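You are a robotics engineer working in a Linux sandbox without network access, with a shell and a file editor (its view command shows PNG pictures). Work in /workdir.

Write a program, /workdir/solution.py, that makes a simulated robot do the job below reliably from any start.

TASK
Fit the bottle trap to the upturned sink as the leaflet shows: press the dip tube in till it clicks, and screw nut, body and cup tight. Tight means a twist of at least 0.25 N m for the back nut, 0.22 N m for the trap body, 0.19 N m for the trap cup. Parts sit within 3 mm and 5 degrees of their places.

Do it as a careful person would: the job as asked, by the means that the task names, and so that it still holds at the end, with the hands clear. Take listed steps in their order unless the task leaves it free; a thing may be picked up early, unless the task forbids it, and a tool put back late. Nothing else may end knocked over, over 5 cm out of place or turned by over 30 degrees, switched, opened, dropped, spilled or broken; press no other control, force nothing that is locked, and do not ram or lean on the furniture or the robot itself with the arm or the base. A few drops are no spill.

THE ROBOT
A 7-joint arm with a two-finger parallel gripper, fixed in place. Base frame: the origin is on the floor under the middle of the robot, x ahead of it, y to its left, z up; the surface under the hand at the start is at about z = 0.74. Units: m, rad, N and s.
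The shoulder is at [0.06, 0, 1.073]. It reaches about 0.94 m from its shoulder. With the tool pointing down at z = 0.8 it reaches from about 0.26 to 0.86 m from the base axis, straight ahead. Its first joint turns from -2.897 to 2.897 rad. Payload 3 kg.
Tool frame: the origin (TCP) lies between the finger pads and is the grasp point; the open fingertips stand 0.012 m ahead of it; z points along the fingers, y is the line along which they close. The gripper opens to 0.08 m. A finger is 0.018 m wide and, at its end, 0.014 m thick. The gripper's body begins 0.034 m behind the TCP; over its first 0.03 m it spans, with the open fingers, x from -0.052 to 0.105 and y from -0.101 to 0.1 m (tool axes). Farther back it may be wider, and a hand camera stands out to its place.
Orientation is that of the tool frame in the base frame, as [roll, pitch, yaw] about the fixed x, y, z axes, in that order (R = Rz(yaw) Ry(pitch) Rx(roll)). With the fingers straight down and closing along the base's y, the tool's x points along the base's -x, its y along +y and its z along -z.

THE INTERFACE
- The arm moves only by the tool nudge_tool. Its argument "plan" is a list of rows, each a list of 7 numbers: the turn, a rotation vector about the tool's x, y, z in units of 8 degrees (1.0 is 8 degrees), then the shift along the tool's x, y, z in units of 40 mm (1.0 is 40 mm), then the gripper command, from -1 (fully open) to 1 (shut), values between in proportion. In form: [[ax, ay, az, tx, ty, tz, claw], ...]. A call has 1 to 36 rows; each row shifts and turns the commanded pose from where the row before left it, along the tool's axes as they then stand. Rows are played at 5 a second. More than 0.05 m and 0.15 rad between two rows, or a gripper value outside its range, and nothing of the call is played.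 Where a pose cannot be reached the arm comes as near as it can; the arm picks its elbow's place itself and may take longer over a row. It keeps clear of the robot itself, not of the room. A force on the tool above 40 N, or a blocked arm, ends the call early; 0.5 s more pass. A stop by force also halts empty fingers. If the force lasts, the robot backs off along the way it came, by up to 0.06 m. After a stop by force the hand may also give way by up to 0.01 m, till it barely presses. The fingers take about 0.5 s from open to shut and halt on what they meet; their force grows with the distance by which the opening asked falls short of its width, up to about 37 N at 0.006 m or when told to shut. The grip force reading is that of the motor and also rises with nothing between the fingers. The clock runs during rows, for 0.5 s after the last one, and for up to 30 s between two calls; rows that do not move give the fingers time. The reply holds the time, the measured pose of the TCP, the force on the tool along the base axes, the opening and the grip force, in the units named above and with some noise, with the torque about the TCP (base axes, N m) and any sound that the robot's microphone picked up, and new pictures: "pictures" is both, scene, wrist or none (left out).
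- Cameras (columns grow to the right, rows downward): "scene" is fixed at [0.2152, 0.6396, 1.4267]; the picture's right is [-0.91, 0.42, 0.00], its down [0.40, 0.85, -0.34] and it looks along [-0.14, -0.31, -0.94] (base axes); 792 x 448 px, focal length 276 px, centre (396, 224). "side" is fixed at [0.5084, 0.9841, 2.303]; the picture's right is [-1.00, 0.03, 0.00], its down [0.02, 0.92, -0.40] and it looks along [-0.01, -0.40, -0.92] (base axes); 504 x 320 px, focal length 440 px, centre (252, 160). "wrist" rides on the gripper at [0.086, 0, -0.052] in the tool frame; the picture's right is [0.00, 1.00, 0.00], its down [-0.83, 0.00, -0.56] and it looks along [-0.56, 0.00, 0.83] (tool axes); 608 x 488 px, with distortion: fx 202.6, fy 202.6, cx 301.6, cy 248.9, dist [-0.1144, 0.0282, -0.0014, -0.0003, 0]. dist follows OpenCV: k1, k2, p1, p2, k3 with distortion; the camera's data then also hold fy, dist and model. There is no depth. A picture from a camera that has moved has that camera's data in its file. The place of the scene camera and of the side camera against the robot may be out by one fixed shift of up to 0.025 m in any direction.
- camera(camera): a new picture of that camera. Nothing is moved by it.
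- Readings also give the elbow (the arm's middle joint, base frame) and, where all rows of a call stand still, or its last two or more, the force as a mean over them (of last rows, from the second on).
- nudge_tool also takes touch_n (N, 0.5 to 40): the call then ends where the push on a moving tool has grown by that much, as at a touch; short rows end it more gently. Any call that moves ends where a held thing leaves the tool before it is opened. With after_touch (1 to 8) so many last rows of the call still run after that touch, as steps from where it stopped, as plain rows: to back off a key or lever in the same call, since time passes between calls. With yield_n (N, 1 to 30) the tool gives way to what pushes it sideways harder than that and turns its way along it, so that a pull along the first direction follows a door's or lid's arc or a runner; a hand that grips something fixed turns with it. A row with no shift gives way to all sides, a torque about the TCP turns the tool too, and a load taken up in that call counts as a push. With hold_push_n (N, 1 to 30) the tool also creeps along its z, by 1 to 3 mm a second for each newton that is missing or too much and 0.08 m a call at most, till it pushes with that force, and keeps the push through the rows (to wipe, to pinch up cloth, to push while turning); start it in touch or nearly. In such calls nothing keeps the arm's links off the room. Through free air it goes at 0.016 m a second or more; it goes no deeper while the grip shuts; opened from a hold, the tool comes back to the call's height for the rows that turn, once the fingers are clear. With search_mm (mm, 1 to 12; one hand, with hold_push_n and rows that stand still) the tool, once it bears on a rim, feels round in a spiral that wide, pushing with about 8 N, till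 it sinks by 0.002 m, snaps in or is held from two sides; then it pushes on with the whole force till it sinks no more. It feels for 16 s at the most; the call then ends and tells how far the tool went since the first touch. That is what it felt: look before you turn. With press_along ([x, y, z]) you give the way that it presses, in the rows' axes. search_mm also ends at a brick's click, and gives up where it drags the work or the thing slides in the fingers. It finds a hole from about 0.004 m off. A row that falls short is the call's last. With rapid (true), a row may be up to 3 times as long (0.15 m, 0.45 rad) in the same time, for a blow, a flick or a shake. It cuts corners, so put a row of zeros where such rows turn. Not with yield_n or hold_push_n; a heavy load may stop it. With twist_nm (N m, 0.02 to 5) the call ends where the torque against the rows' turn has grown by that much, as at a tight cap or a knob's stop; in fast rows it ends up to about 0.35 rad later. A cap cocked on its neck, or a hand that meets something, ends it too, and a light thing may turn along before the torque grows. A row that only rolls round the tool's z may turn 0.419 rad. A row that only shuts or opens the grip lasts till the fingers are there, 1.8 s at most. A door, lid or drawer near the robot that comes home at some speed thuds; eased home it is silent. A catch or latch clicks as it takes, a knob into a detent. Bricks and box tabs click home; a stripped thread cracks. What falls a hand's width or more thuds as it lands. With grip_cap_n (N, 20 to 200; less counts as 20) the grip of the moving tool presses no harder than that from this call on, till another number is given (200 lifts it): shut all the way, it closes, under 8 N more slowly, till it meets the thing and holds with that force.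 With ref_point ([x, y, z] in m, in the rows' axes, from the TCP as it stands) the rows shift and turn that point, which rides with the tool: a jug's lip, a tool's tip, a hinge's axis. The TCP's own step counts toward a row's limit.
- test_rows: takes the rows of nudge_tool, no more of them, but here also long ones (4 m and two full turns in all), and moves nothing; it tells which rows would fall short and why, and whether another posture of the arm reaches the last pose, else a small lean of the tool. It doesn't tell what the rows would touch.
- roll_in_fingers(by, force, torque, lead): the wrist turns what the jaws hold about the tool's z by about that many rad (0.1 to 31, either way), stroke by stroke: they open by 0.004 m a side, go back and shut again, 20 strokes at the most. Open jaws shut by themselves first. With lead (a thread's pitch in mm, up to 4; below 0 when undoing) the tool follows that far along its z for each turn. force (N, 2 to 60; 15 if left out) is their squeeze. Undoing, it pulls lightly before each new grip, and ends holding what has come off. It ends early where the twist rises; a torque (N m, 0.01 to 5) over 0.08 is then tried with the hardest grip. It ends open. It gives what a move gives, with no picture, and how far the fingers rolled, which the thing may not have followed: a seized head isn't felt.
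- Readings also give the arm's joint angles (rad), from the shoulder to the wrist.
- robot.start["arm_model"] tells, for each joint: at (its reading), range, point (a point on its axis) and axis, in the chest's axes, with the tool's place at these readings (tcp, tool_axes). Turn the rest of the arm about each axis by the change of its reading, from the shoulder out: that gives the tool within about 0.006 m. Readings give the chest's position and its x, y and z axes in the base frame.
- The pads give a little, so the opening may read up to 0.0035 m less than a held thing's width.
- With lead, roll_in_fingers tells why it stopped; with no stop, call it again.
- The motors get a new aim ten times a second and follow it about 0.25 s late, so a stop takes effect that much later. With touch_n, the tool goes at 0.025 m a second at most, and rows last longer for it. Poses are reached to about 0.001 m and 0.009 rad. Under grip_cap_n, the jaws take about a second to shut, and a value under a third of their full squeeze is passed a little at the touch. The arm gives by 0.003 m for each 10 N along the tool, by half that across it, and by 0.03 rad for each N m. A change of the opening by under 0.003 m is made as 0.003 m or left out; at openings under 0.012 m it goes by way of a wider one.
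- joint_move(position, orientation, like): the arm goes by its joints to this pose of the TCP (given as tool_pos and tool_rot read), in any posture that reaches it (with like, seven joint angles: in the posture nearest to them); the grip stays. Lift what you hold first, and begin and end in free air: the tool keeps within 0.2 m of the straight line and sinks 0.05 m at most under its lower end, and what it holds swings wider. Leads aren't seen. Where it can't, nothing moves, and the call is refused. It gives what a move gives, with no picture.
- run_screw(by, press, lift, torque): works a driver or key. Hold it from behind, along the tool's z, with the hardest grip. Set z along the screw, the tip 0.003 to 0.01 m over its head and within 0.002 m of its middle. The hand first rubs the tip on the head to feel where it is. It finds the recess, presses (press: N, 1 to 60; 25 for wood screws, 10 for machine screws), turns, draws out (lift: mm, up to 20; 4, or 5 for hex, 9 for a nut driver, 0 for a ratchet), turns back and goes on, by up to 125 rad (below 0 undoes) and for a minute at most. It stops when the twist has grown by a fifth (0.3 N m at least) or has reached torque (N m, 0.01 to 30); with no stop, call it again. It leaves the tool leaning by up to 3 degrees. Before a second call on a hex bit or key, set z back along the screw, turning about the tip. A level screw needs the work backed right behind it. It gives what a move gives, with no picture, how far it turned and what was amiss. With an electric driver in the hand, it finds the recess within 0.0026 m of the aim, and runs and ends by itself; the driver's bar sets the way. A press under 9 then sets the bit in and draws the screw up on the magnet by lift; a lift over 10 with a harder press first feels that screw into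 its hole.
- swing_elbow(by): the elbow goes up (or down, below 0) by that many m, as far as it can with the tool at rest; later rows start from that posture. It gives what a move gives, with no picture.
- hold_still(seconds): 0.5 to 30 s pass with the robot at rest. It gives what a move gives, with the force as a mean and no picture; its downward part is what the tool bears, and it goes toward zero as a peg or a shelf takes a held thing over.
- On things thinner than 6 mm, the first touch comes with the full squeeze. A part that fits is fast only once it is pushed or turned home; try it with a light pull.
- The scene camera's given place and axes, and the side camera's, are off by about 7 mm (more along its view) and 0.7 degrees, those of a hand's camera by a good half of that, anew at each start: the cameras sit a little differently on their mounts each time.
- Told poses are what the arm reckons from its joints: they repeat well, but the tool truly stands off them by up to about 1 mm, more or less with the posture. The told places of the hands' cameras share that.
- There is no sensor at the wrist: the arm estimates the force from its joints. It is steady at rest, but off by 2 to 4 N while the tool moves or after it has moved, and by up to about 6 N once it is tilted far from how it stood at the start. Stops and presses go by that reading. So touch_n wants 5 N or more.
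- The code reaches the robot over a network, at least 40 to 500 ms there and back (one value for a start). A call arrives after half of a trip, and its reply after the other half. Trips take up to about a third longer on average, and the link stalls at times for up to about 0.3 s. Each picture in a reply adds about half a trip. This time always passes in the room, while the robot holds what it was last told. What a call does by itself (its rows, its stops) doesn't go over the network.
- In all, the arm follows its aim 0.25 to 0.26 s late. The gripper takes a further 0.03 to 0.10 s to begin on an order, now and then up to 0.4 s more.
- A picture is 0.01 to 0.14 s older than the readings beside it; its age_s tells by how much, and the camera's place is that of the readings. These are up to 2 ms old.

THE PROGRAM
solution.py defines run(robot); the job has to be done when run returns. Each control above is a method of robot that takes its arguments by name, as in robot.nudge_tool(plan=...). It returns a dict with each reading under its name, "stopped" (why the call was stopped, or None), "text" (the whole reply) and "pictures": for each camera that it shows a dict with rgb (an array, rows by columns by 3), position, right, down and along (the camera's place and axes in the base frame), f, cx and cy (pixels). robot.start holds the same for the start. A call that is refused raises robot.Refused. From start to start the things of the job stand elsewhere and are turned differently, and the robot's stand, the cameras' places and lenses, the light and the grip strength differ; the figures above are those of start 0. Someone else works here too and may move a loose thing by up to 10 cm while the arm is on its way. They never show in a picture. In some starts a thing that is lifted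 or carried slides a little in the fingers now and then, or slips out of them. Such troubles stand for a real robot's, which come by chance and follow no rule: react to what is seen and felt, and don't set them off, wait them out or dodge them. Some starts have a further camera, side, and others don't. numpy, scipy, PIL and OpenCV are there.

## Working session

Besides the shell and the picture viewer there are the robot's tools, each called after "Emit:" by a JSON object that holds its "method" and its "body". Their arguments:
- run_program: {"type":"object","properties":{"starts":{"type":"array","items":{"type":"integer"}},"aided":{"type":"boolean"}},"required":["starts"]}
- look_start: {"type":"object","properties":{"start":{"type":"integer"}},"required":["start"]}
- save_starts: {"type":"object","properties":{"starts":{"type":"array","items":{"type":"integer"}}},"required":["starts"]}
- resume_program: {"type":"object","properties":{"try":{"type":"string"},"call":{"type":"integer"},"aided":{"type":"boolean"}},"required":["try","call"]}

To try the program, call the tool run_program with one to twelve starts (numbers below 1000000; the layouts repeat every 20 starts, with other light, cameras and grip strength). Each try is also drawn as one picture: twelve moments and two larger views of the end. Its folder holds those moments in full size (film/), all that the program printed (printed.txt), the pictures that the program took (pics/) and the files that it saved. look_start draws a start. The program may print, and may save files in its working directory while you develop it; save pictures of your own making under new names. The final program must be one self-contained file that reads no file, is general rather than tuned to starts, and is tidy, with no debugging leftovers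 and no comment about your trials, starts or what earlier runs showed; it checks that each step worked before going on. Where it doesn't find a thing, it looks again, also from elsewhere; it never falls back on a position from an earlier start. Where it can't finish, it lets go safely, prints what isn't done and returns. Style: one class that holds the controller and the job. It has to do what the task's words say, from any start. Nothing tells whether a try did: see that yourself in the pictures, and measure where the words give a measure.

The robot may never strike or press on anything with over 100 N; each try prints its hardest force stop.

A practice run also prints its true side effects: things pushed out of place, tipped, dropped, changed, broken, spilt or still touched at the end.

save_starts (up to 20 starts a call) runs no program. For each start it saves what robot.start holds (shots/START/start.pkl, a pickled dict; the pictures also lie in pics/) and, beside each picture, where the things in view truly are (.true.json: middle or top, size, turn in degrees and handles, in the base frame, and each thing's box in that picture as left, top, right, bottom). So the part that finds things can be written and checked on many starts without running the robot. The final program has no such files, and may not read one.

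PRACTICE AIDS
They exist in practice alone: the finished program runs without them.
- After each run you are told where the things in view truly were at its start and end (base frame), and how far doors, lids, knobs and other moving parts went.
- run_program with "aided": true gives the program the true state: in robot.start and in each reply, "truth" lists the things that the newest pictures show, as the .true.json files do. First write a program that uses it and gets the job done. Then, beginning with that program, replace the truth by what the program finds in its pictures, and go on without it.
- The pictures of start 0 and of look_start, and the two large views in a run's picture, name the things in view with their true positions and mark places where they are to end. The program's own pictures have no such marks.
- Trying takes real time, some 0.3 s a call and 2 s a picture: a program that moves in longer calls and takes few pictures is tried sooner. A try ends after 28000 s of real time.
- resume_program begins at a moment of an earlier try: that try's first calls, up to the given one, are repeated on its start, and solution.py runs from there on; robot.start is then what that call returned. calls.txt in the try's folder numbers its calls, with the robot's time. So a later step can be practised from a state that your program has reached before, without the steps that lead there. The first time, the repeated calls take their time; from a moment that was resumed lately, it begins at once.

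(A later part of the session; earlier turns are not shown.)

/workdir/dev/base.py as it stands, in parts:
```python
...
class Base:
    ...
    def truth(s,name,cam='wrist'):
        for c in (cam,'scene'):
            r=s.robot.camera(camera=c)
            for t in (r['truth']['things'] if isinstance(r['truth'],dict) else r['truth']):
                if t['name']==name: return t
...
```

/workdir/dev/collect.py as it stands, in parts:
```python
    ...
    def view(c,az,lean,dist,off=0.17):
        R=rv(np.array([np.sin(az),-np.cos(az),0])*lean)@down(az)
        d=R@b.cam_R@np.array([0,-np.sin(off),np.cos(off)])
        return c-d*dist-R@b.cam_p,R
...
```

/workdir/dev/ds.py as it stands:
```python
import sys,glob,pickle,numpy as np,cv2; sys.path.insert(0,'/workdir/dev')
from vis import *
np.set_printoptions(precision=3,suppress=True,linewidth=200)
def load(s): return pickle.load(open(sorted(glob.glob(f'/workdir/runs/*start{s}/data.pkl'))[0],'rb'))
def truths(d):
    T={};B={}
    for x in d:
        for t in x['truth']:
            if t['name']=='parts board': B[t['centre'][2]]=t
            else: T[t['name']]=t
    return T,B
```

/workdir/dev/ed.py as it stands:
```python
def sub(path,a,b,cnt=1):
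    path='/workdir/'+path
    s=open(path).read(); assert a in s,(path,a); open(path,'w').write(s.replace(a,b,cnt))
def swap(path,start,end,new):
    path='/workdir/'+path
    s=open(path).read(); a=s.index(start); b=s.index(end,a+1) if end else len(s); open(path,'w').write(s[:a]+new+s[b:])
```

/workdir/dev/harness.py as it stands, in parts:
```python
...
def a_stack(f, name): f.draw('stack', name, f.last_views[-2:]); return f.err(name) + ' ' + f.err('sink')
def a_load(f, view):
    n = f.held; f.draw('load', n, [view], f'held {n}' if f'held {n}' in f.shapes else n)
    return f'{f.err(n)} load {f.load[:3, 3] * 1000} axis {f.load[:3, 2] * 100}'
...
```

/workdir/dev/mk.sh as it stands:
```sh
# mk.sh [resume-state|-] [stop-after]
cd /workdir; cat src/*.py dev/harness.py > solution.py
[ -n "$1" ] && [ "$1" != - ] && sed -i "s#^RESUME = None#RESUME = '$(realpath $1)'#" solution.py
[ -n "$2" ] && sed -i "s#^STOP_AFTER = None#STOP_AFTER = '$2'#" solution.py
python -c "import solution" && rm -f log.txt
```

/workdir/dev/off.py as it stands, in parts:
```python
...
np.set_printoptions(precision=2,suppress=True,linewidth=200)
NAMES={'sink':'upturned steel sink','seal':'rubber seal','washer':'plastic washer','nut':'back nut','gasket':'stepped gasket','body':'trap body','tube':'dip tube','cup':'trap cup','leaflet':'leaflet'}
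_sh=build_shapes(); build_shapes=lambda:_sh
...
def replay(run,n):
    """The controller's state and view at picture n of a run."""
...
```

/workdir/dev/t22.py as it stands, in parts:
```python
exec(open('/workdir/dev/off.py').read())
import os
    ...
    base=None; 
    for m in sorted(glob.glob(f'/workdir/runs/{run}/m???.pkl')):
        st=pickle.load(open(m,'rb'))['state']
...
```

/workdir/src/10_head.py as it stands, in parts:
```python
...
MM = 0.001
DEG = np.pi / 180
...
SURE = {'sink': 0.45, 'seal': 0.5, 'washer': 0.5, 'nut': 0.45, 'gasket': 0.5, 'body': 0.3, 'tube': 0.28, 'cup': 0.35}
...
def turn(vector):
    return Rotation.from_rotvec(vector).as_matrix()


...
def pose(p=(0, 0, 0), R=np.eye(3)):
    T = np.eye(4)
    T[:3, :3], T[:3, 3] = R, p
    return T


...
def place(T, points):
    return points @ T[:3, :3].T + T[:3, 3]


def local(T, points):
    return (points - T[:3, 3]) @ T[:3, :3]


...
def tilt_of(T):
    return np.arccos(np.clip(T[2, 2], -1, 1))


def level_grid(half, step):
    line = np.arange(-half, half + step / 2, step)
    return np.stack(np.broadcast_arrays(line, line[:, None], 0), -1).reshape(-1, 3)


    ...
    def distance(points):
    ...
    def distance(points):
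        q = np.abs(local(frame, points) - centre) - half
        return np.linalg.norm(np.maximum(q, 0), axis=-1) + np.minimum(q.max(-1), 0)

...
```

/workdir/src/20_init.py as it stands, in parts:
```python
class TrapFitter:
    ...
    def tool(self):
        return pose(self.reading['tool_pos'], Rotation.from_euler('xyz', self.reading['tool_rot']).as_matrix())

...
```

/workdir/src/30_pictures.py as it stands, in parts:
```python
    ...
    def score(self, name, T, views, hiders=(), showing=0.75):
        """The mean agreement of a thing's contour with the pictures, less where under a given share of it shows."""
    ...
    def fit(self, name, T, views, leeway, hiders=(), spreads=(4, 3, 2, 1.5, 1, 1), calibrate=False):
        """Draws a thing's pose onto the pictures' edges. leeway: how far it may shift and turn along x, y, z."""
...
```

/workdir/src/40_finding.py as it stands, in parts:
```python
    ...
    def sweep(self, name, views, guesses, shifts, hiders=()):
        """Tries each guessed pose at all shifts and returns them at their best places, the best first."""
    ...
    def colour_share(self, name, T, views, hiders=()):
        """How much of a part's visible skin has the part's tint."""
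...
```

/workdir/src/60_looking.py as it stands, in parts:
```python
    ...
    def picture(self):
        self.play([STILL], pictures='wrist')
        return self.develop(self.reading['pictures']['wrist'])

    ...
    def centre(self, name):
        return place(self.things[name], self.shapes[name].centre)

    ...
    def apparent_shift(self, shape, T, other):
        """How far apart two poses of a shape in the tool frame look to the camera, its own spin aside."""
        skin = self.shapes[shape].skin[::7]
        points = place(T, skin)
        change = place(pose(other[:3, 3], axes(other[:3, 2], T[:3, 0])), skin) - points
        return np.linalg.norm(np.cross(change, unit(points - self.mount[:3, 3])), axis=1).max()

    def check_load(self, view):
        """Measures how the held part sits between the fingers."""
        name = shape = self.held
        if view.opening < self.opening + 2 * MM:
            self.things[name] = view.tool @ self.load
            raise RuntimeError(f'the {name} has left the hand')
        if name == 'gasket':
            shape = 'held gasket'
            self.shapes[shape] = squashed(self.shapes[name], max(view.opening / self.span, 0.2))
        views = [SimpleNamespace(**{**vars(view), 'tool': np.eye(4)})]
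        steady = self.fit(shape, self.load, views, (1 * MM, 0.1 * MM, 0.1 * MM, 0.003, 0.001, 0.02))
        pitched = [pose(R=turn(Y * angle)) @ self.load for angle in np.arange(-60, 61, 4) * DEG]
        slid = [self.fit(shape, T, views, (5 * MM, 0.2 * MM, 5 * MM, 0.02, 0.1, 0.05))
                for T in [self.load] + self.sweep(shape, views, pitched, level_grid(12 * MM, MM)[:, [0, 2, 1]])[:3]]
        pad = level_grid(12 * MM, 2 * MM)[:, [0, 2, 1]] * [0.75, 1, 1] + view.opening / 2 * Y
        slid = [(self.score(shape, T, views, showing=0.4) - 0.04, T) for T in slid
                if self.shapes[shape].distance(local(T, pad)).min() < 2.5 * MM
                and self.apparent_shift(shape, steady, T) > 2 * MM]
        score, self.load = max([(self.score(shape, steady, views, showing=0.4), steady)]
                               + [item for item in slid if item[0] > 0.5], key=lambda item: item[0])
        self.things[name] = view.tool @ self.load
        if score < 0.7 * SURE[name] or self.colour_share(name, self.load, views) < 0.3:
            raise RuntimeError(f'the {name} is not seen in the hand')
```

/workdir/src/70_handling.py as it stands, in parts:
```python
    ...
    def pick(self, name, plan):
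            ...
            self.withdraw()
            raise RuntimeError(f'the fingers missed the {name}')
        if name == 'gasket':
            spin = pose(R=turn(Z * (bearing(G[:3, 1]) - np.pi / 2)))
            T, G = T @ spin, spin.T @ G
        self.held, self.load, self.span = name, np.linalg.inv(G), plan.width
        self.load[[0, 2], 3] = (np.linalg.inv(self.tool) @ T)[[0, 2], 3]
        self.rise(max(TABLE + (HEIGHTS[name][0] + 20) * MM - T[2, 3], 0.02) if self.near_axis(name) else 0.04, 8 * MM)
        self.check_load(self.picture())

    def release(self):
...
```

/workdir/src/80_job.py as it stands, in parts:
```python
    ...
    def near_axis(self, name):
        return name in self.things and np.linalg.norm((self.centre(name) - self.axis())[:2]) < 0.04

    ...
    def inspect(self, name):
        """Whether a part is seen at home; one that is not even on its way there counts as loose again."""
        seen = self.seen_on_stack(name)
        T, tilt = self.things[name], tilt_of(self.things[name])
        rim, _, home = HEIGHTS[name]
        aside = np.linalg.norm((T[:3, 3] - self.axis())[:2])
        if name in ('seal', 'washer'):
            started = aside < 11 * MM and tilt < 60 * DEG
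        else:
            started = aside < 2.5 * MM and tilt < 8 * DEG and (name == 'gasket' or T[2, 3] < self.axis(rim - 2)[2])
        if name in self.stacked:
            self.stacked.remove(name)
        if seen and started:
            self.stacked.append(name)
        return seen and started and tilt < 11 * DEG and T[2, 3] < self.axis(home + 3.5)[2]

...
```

```bash
cd /workdir; cat > dev/t23.py <<'EOF'
exec(open('/workdir/dev/off.py').read())
import os
for run in sys.argv[1:]:
    base=None; 
    for m in sorted(glob.glob(f'/workdir/runs/{run}/m???.pkl')):
        st=pickle.load(open(m,'rb'))['state']
        if st['held']!='tube': base=None; continue
        n=int(m[-7:-4]); f,v=replay(run,n)
        if base is None: base=f.load
        hv=[SimpleNamespace(**{**vars(v),'tool':np.eye(4)})]
        steady=f.fit('tube',base,hv,(1*MM,0.1*MM,0.1*MM,0.003,0.001,0.02))
        free=f.fit('tube',steady,hv,(5 * MM, 0.2 * MM, 5 * MM, 0.02, 0.1, 0.05))
        shift=f.fit('tube',steady,hv,(3*MM,0.2*MM,3*MM,0.003,0.001,0.02))
        t=v.truth.get('dip tube')
        if not t: continue
        c=local(v.tool,np.array(t['centre']))
        def d(T):
            a=tilt_of(v.tool@T)/DEG
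            return 's%.2f %s e%5.1f |'%(f.score('tube',T,hv,showing=0.4),np.round((place(T,49*MM*Z)-c)*1000,1),min(a-t['tilt'],180-a-t['tilt'],key=abs))
        print(run[4:],n,np.round(place(base,49*MM*Z)*1000),*[d(T) for T in (base,steady,shift,free)])
print(t)
EOF
python dev/t23.py 038_start1 038_start2 038_start3 038_start5 038_start7 038_start8 038_start9
```

```text
start1 18 [36. -0. 18.] s0.45 [-1.  -0.3 -0.6] e  0.1 | s0.44 [-0.9 -0.3 -0.6] e  0.1 | s0.47 [-1.  -0.3  0.3] e  0.1 | s0.59 [-1.  -0.3  1.4] e -2.1 |
start1 19 [36. -0. 18.] s0.77 [-0.2 -0.2 -0.7] e  0.2 | s0.76 [-0.1 -0.2 -0.7] e  0.2 | s0.82 [-0.2 -0.2  0.1] e  0.2 | s0.82 [-0.2 -0.2  0.2] e -0.1 |
start1 20 [36. -0. 18.] s0.87 [-0.1 -0.5 -0.8] e -0.5 | s0.85 [-0.1 -0.5 -0.8] e -0.7 | s0.93 [-0.3 -0.6  0.8] e -0.7 | s0.96 [-0.3 -0.6  1.1] e  0.0 |
start1 21 [36. -0. 18.] s0.57 [-0.5  0.1 -1. ] e  0.2 | s0.58 [-0.4  0.1 -1. ] e  0.2 | s0.64 [-0.4 -0.  -0.1] e  0.2 | s0.65 [-0.4 -0.   0.6] e -1.1 |
start1 25 [35. -0. 23.] s0.55 [ 1.4 -0.2  0.2] e -0.0 | s0.64 [ 0.6 -0.2  0.2] e -0.0 | s0.73 [ 0.3 -0.4  1.6] e -0.0 | s0.73 [ 0.4 -0.4  1.7] e -0.4 |
start1 26 [35. -0. 23.] s0.76 [ 1.5 -0.  -0.6] e  0.3 | s0.79 [ 0.6 -0.1 -0.6] e  0.3 | s0.83 [ 0.4 -0.2  0.8] e  0.3 | s0.83 [ 0.4 -0.2  0.8] e  0.2 |
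start1 27 [35. -0. 23.] s0.70 [1.5 0.1 0. ] e -0.2 | s0.79 [0.4 0.1 0. ] e  0.4 | s0.89 [ 0.2 -0.2  2. ] e  0.4 | s0.89 [ 0.3 -0.2  2.4] e -0.3 |
start2 18 [35. -0. 23.] s0.56 [-0.5  0.2 -2. ] e -0.1 | s0.56 [-0.5  0.2 -2. ] e -0.1 | s0.66 [-0.4  0.3 -0.1] e -0.1 | s0.66 [-0.3  0.3  0.1] e -0.7 |
start2 26 [35. -0. 21.] s0.50 [ 0.8  0.1 -0.8] e -0.1 | s0.68 [ 0.   0.1 -0.8] e -0.1 | s0.77 [-0.2 -0.1  1. ] e -0.1 | s0.78 [-0.  -0.1  1.2] e -0.8 |
start2 27 [35. -0. 21.] s0.66 [ 1.1  0.9 -0.7] e  0.5 | s0.72 [ 0.3  0.9 -0.7] e  0.5 | s0.85 [0.2 0.8 0.6] e  0.5 | s0.87 [-0.   0.8  0.4] e -0.6 |
start2 28 [35. -0. 21.] s0.62 [ 1.3  0.  -0.8] e -0.3 | s0.77 [ 0.3  0.  -0.8] e  0.3 | s0.92 [ 0.2 -0.2  1.4] e  0.4 | s0.92 [ 0.2 -0.2  1.5] e  0.3 |
start3 22 [35. -0. 25.] s0.44 [ 0.1 -0.5  0.4] e  0.1 | s0.51 [ 0.4 -0.4  0.4] e  0.1 | s0.56 [ 0.3 -0.3  1. ] e  0.1 | s0.56 [ 0.6 -0.3  1.2] e -1.1 |
start3 23 [35. -0. 25.] s0.71 [ 0.6 -1.3  0.3] e -0.7 | s0.71 [ 0.7 -1.3  0.3] e -0.6 | s0.70 [ 0.7 -1.3  0. ] e -0.6 | s0.75 [ 0.5 -1.2 -0.2] e -1.7 |
start3 24 [35. -0. 25.] s0.85 [-0.   0.3  1.3] e -0.6 | s0.86 [-0.1  0.4  1.4] e -0.1 | s0.86 [-0.1  0.6  2. ] e -0.1 | s0.87 [0.  0.6 2.3] e -0.8 |
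start3 25 [35. -0. 25.] s0.39 [ 0.1 -0.5  0.2] e -0.1 | s0.45 [ 0.3 -0.5  0.2] e -0.1 | s0.48 [ 0.1 -0.5  0.8] e -0.1 | s0.48 [ 0.2 -0.4  0.9] e -0.7 |
start3 29 [34. -0. 27.] s0.51 [ 1.  -0.1 -0.4] e -0.1 | s0.56 [ 0.5 -0.1 -0.4] e -0.1 | s0.59 [ 0.4 -0.1  0.2] e -0.1 | s0.62 [ 0.9 -0.1  0.8] e -2.2 |
start3 30 [34. -0. 27.] s0.79 [ 0.5 -0.3 -0. ] e  0.4 | s0.79 [-0.1 -0.3 -0. ] e  0.4 | s0.81 [-0.1 -0.2  0.6] e  0.4 | s0.81 [ 0.2 -0.2  0.9] e -0.9 |
start3 31 [34. -0. 27.] s0.84 [-0.1  0.6  0.3] e -0.4 | s0.84 [-0.7  0.6  0.3] e -0.3 | s0.89 [-0.8  0.6  1.1] e -0.4 | s0.90 [-0.4  0.6  1.6] e  0.5 |
start5 18 [37. -0. 17.] s0.58 [ 0.6 -0.  -0. ] e -0.3 | s0.62 [ 0.2 -0.  -0. ] e -0.3 | s0.66 [ 0.2 -0.   0.6] e -0.3 | s0.67 [0.2 0.  1. ] e -1.0 |
start5 19 [37. -0. 17.] s0.74 [ 0.2  0.  -0.5] e -0.5 | s0.73 [-0.3  0.  -0.5] e -0.5 | s0.79 [-0.3  0.   0.2] e -0.5 | s0.80 [-0.3  0.  -0. ] e -0.0 |
start5 20 [37. -0. 17.] s0.87 [ 0.4  0.1 -0. ] e  0.1 | s0.86 [-0.1  0.1  0. ] e  0.1 | s0.95 [-0.1  0.1  1.2] e  0.1 | s0.95 [0.1 0.1 1.3] e  0.8 |
start5 21 [37. -0. 17.] s0.57 [ 0.5 -0.  -0.8] e -0.3 | s0.62 [ 0.1 -0.  -0.8] e -0.3 | s0.65 [ 0.1 -0.  -0.2] e -0.3 | s0.65 [ 0.2 -0.1  0.2] e -1.1 |
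start5 25 [35. -0. 27.] s0.46 [ 0.7 -0.8 -0.9] e -0.1 | s0.49 [-0.  -0.8 -0.9] e -0.1 | s0.60 [-0.1 -0.8  0.4] e -0.1 | s0.65 [ 0.1 -0.8  0.7] e -1.3 |
start5 26 [35. -0. 27.] s0.68 [ 1.1 -0.3 -0.5] e -0.1 | s0.65 [ 0.4 -0.3 -0.5] e -0.1 | s0.73 [ 0.4 -0.3  0.4] e -0.1 | s0.71 [ 0.3 -0.3  0.3] e -0.7 |
start5 27 [35. -0. 27.] s0.75 [ 1.3  0.5 -1.2] e -0.1 | s0.77 [ 0.5  0.5 -1.2] e -0.6 | s0.88 [0.4 0.5 0.8] e -0.1 | s0.90 [0.5 0.5 0.9] e -0.5 |
start7 18 [36. -0. 21.] s0.55 [ 1.4 -0.3  0.6] e  0.2 | s0.79 [ 0.3 -0.3  0.6] e  0.2 | s0.87 [0.2 0.1 1.3] e  0.2 | s0.85 [0.3 0.1 1.6] e -0.6 |
start7 19 [36. -0. 21.] s0.62 [ 1.2 -0.7 -0.4] e -0.5 | s0.75 [ 0.1 -0.7 -0.4] e -0.5 | s0.76 [-0.  -0.6  0.1] e -0.5 | s0.75 [-0.3 -0.5  0.1] e -1.9 |
start7 20 [36. -0. 21.] s0.63 [ 1.8 -0.9 -0.6] e -0.5 | s0.85 [ 0.5 -0.8 -0.6] e  0.4 | s0.94 [ 0.4 -0.5  0.7] e  0.4 | s0.92 [ 0.5 -0.5  0.8] e  0.4 |
start7 21 [36. -0. 21.] s0.37 [ 1.8 -0.6 -0.5] e -0.2 | s0.46 [ 0.6 -0.5 -0.5] e -0.2 | s0.59 [ 0.4 -0.5  1.4] e -0.2 | s0.58 [ 0.5 -0.5  1.6] e -0.8 |
start7 25 [35. -0. 27.] s0.77 [-1.2  0.  -0.1] e  0.2 | s0.79 [-1.1  0.  -0.1] e  0.2 | s0.79 [-1.2  0.1 -0.1] e  0.2 | s0.79 [-0.4  0.1  0.5] e -2.8 |
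start7 26 [35. -0. 27.] s0.83 [-0.5 -0.3  0.4] e  0.1 | s0.82 [-0.5 -0.2  0.4] e  0.1 | s0.83 [-0.4 -0.2  0.3] e  0.1 | s0.81 [-0.2 -0.2  0.5] e -0.9 |
start7 27 [35. -0. 27.] s0.91 [-0.4 -0.  -0.8] e -0.5 | s0.91 [-0.3  0.  -0.8] e -0.7 | s0.94 [-0.5  0.1 -0.6] e -0.7 | s0.92 [ 0.   0.1 -0.2] e  0.9 |
start8 18 [35. -0. 25.] s0.28 [0.  1.5 0.6] e  0.2 | s0.35 [0.2 1.5 0.6] e  0.2 | s0.38 [0.2 1.4 0.8] e  0.2 | s0.43 [-0.1  1.4 -0.9] e  4.5 |
start8 19 [35. -0. 25.] s0.62 [0.4 0.2 0.5] e -0.6 | s0.71 [0.4 0.2 0.5] e -0.5 | s0.78 [ 0.4 -0.1  0.8] e -0.6 | s0.80 [ 0.4 -0.1  0.9] e -0.3 |
start8 20 [35. -0. 25.] s0.56 [-0.3  0.6  0.7] e  0.1 | s0.64 [-0.3  0.6  0.7] e -0.1 | s0.78 [-0.4  0.3  1.3] e -0.0 | s0.70 [-0.6  0.3  0.6] e  2.2 |
start8 21 [35. -0. 25.] s0.27 [0.3 0.2 0.1] e -0.1 | s0.39 [0.4 0.2 0.1] e -0.1 | s0.43 [0.3 0.1 0.5] e -0.1 | s0.43 [0.4 0.1 0.6] e  0.7 |
start8 25 [35. -0. 27.] s0.34 [ 0.4  0.3 -0.3] e  0.1 | s0.37 [ 0.2  0.3 -0.3] e  0.1 | s0.39 [ 0.1  0.2 -0.3] e  0.1 | s0.40 [0.5 0.2 0.4] e -2.0 |
start8 26 [35. -0. 27.] s0.77 [-0.2  0.9  0.1] e  0.7 | s0.81 [-0.5  0.8  0.1] e  0.6 | s0.85 [-0.6  0.5  0.3] e  0.7 | s0.85 [-0.3  0.5  0.7] e -0.9 |
start8 27 [35. -0. 27.] s0.73 [-0.4  0.3 -0.4] e  0.6 | s0.83 [-0.7  0.2 -0.4] e  0.1 | s0.88 [-0.8 -0.  -0.2] e  0.2 | s0.87 [-0.5 -0.   0.3] e  1.6 |
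start9 18 [37. -0. 18.] s0.59 [ 0.7 -1.2 -0.2] e  0.2 | s0.65 [ 1.  -1.2 -0.2] e  0.2 | s0.69 [ 1.  -1.2  0.4] e  0.2 | s0.69 [ 0.9 -1.1  0.3] e  0.9 |
start9 19 [37. -0. 18.] s0.76 [ 0.6 -0.7 -0.4] e  0.2 | s0.83 [ 0.9 -0.6 -0.4] e  0.2 | s0.87 [ 0.9 -0.6  0.5] e  0.2 | s0.88 [ 0.8 -0.5  0.1] e -1.0 |
start9 20 [37. -0. 18.] s0.81 [-0.4 -0.7  1.1] e -1.1 | s0.86 [-0.3 -0.8  1.1] e -0.6 | s0.89 [-0.4 -0.6  3. ] e -0.4 | s0.93 [-0.4 -0.6  3. ] e -0.8 |
start9 21 [37. -0. 18.] s0.46 [-0.9 -0.  -0.3] e -0.1 | s0.53 [-0.6  0.  -0.3] e -0.1 | s0.64 [-0.6 -0.1  1.3] e -0.1 | s0.64 [-0.7 -0.   0.8] e  0.9 |
start9 25 [36.  0. 27.] s0.59 [0.4 0.2 0.8] e  0.2 | s0.62 [0.3 0.2 0.8] e  0.2 | s0.63 [0.4 0.1 0.6] e  0.2 | s0.66 [0.7 0.  1.1] e -1.6 |
start9 26 [36.  0. 27.] s0.84 [ 0.3 -0.1  0.5] e  0.7 | s0.85 [ 0.3 -0.1  0.5] e  0.7 | s0.85 [ 0.3 -0.3  0.1] e  0.7 | s0.85 [ 0.3 -0.3  0.2] e  0.5 |
start9 27 [36.  0. 27.] s0.88 [-0.6 -0.4  1.5] e  0.5 | s0.91 [-0.7 -0.5  1.5] e  0.1 | s0.92 [-0.8 -0.6  1.6] e  0.2 | s0.90 [-0.4 -0.6  2.2] e  2.3 |
{'name': 'dip tube', 'centre': [0.526, 0.003, 0.846], 'size': [0.026, 0.026, 0.098], 'yaw': -122.0, 'tilt': 0, 'foot_top_z': [0.796, 0.895]}
```

```bash
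cd /workdir; cat > dev/p1.py <<'EOF'
exec(open('/workdir/dev/ed.py').read())
swap('src/60_looking.py',"        pitched = [pose(R=turn(Y * angle))","        self.things[name] = view.tool @ self.load\n        if score",'''        shifts, slid = level_grid(14 * MM, MM)[:, [0, 2, 1]], []
        for angles, leeway, doubt in (([0], 0.001, 0.04), (np.arange(-60, 61, 4), 0.1, 0.08)):
            guesses = self.sweep(shape, views, [pose(R=turn(Y * angle * DEG)) @ self.load for angle in angles], shifts)
            slid += [(doubt, self.fit(shape, T, views, (5 * MM, 0.2 * MM, 5 * MM, leeway / 5, leeway, 0.05)))
                     for T in [self.load] + guesses[:3]]
        pad = level_grid(12 * MM, 2 * MM)[:, [0, 2, 1]] * [0.75, 1, 1] + view.opening / 2 * Y
        slid = [(self.score(shape, T, views, showing=0.4) - doubt, T) for doubt, T in slid
                if self.shapes[shape].distance(local(T, pad)).min() < 2.5 * MM
                and self.apparent_shift(shape, steady, T) > 1.6 * MM + 0.03 * self.shapes[shape].centre[2]]
        score, self.load = max([(self.score(shape, steady, views, showing=0.4), steady)]
                               + [item for item in slid if item[0] > 0.45], key=lambda item: item[0])
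''')
EOF
python dev/p1.py
python dev/t22.py 038_start1 038_start2 038_start3 038_start5 038_start7 038_start8 038_start9 034_start13 | awk '{ if ($NF>1.2 || $0 ~ /not/) print }'
```

```text
038_start8 18 tube ok score 0.35 col 0.99 d [ 0.15 -1.15  0.  ] dtilt 1.3
034_start13 42 gasket the gasket is not seen in the hand score 0.12 col 0.00 d [-0.7  -0.   -0.01] dtilt 0.0
034_start13 43 gasket the gasket is not seen in the hand score -0.05 col 0.12 d [-0.52  0.   -0.01] dtilt 0.0
034_start13 56 gasket the gasket is not seen in the hand score 0.06 col 0.24 d [-0.4  0.  -0. ] dtilt 0.0
034_start13 57 gasket the gasket is not seen in the hand score 0.13 col 0.00 d [-1.15  0.   -0.02] dtilt 0.0
034_start13 61 gasket ok score 0.70 col 0.72 d [16.68 -0.11  6.93] dtilt 9.2
034_start13 62 gasket the gasket is not seen in the hand score 0.05 col 0.04 d [0.48 0.   0.  ] dtilt 0.0
034_start13 66 gasket ok score 0.64 col 0.74 d [15.62 -0.09  6.07] dtilt 7.8
034_start13 67 gasket the gasket is not seen in the hand score 0.01 col 0.04 d [-1.07 -0.   -0.01] dtilt 0.0
034_start13 71 gasket ok score 0.64 col 0.71 d [18.61 -0.16  6.13] dtilt 5.3
034_start13 72 gasket the gasket is not seen in the hand score 0.05 col 0.08 d [0.23 0.   0.  ] dtilt 0.0
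034_start13 76 gasket the gasket is not seen in the hand score -0.01 col 0.00 d [-0.02 -0.    0.  ] dtilt 0.0
```

```bash
cd /workdir; cat > dev/p1.py <<'EOF'
exec(open('/workdir/dev/ed.py').read())
sub('src/60_looking.py','''    def check_load(self, view):
        """Measures how the held part sits between the fingers."""''','''    def check_load(self, view, strict=True):
        """Measures how the held part sits between the fingers; if strict, it must be seen there as well as felt."""''')
sub('src/60_looking.py',"        if score < 0.7 * SURE[name] or self.colour_share(name, self.load, views) < 0.3:","        if strict and (score < 0.7 * SURE[name] or self.colour_share(name, self.load, views) < 0.3):")
sub('src/70_handling.py',"""        self.check_load(self.picture())
        goal = part @""","""        self.check_load(self.picture(), strict=False)
        goal = part @""")
sub('src/80_job.py',"""                if name in self.stacked:
                    self.inspect(name)
                if name not in""","""                if name in self.stacked or self.near_axis(name):
                    self.inspect(name)
                if name not in""")
sub('dev/harness.py',"def a_load(f, view):","def a_load(f, view, *a):")
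EOF
python dev/p1.py; sh dev/mk.sh runs/037_start13/s_tube_287.pkl
```

```text
(no output)
```

Emit:
{"method": "resume_program", "body": {"try": "037_start13", "call": 287, "aided": true}}

```text
start 13: the program ran to its end; ended at 835 s after 135 calls; force stops 1, the hardest at 40 N; side effects: none; picture: runs/039_start13/film.png
truly, at the start (base frame, m): upturned steel sink middle [0.441, 0.226, 0.807], turned -72.0 degrees; rubber seal middle [0.265, 0.466, 0.762], turned -38.0 degrees; plastic washer middle [0.179, 0.534, 0.762], turned -38.0 degrees; stepped gasket middle [0.155, 0.464, 0.757], turned 29.0 degrees; back nut middle [0.346, 0.503, 0.759], turned 29.0 degrees; trap body middle [0.7, 0.087, 0.777], turned -141.0 degrees; dip tube middle [0.61, 0.051, 0.765], turned -96.0 degrees; trap cup middle [0.855, 0.025, 0.778], turned -68.0 degrees; parts board middle [0.213, 0.488, 0.75], turned -38.0 degrees
truly, at the end (base frame, m): upturned steel sink middle [0.44, 0.228, 0.807], turned -70.0 degrees; rubber seal middle [0.441, 0.228, 0.83], turned -156.0 degrees; stepped gasket middle [0.44, 0.228, 0.872], turned -4.0 degrees; back nut middle [0.44, 0.228, 0.844], turned -166.0 degrees; trap body middle [0.45, 0.219, 0.909], turned -39.0 degrees; dip tube middle [0.44, 0.228, 0.936], turned -49.0 degrees; trap cup middle [0.44, 0.228, 0.969], turned 15.0 degrees
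seal: fitted
washer: fitted
nut: fitted
gasket: fitted
body: fitted
tube: fitted
cup: stopped in row 3: the force on the tool passed its limit at 40 N (the readings are from after the stop); the commanded pose is now the measured one
cup: fitted
calls 422 pics 84 clock 835.0 real 339
```

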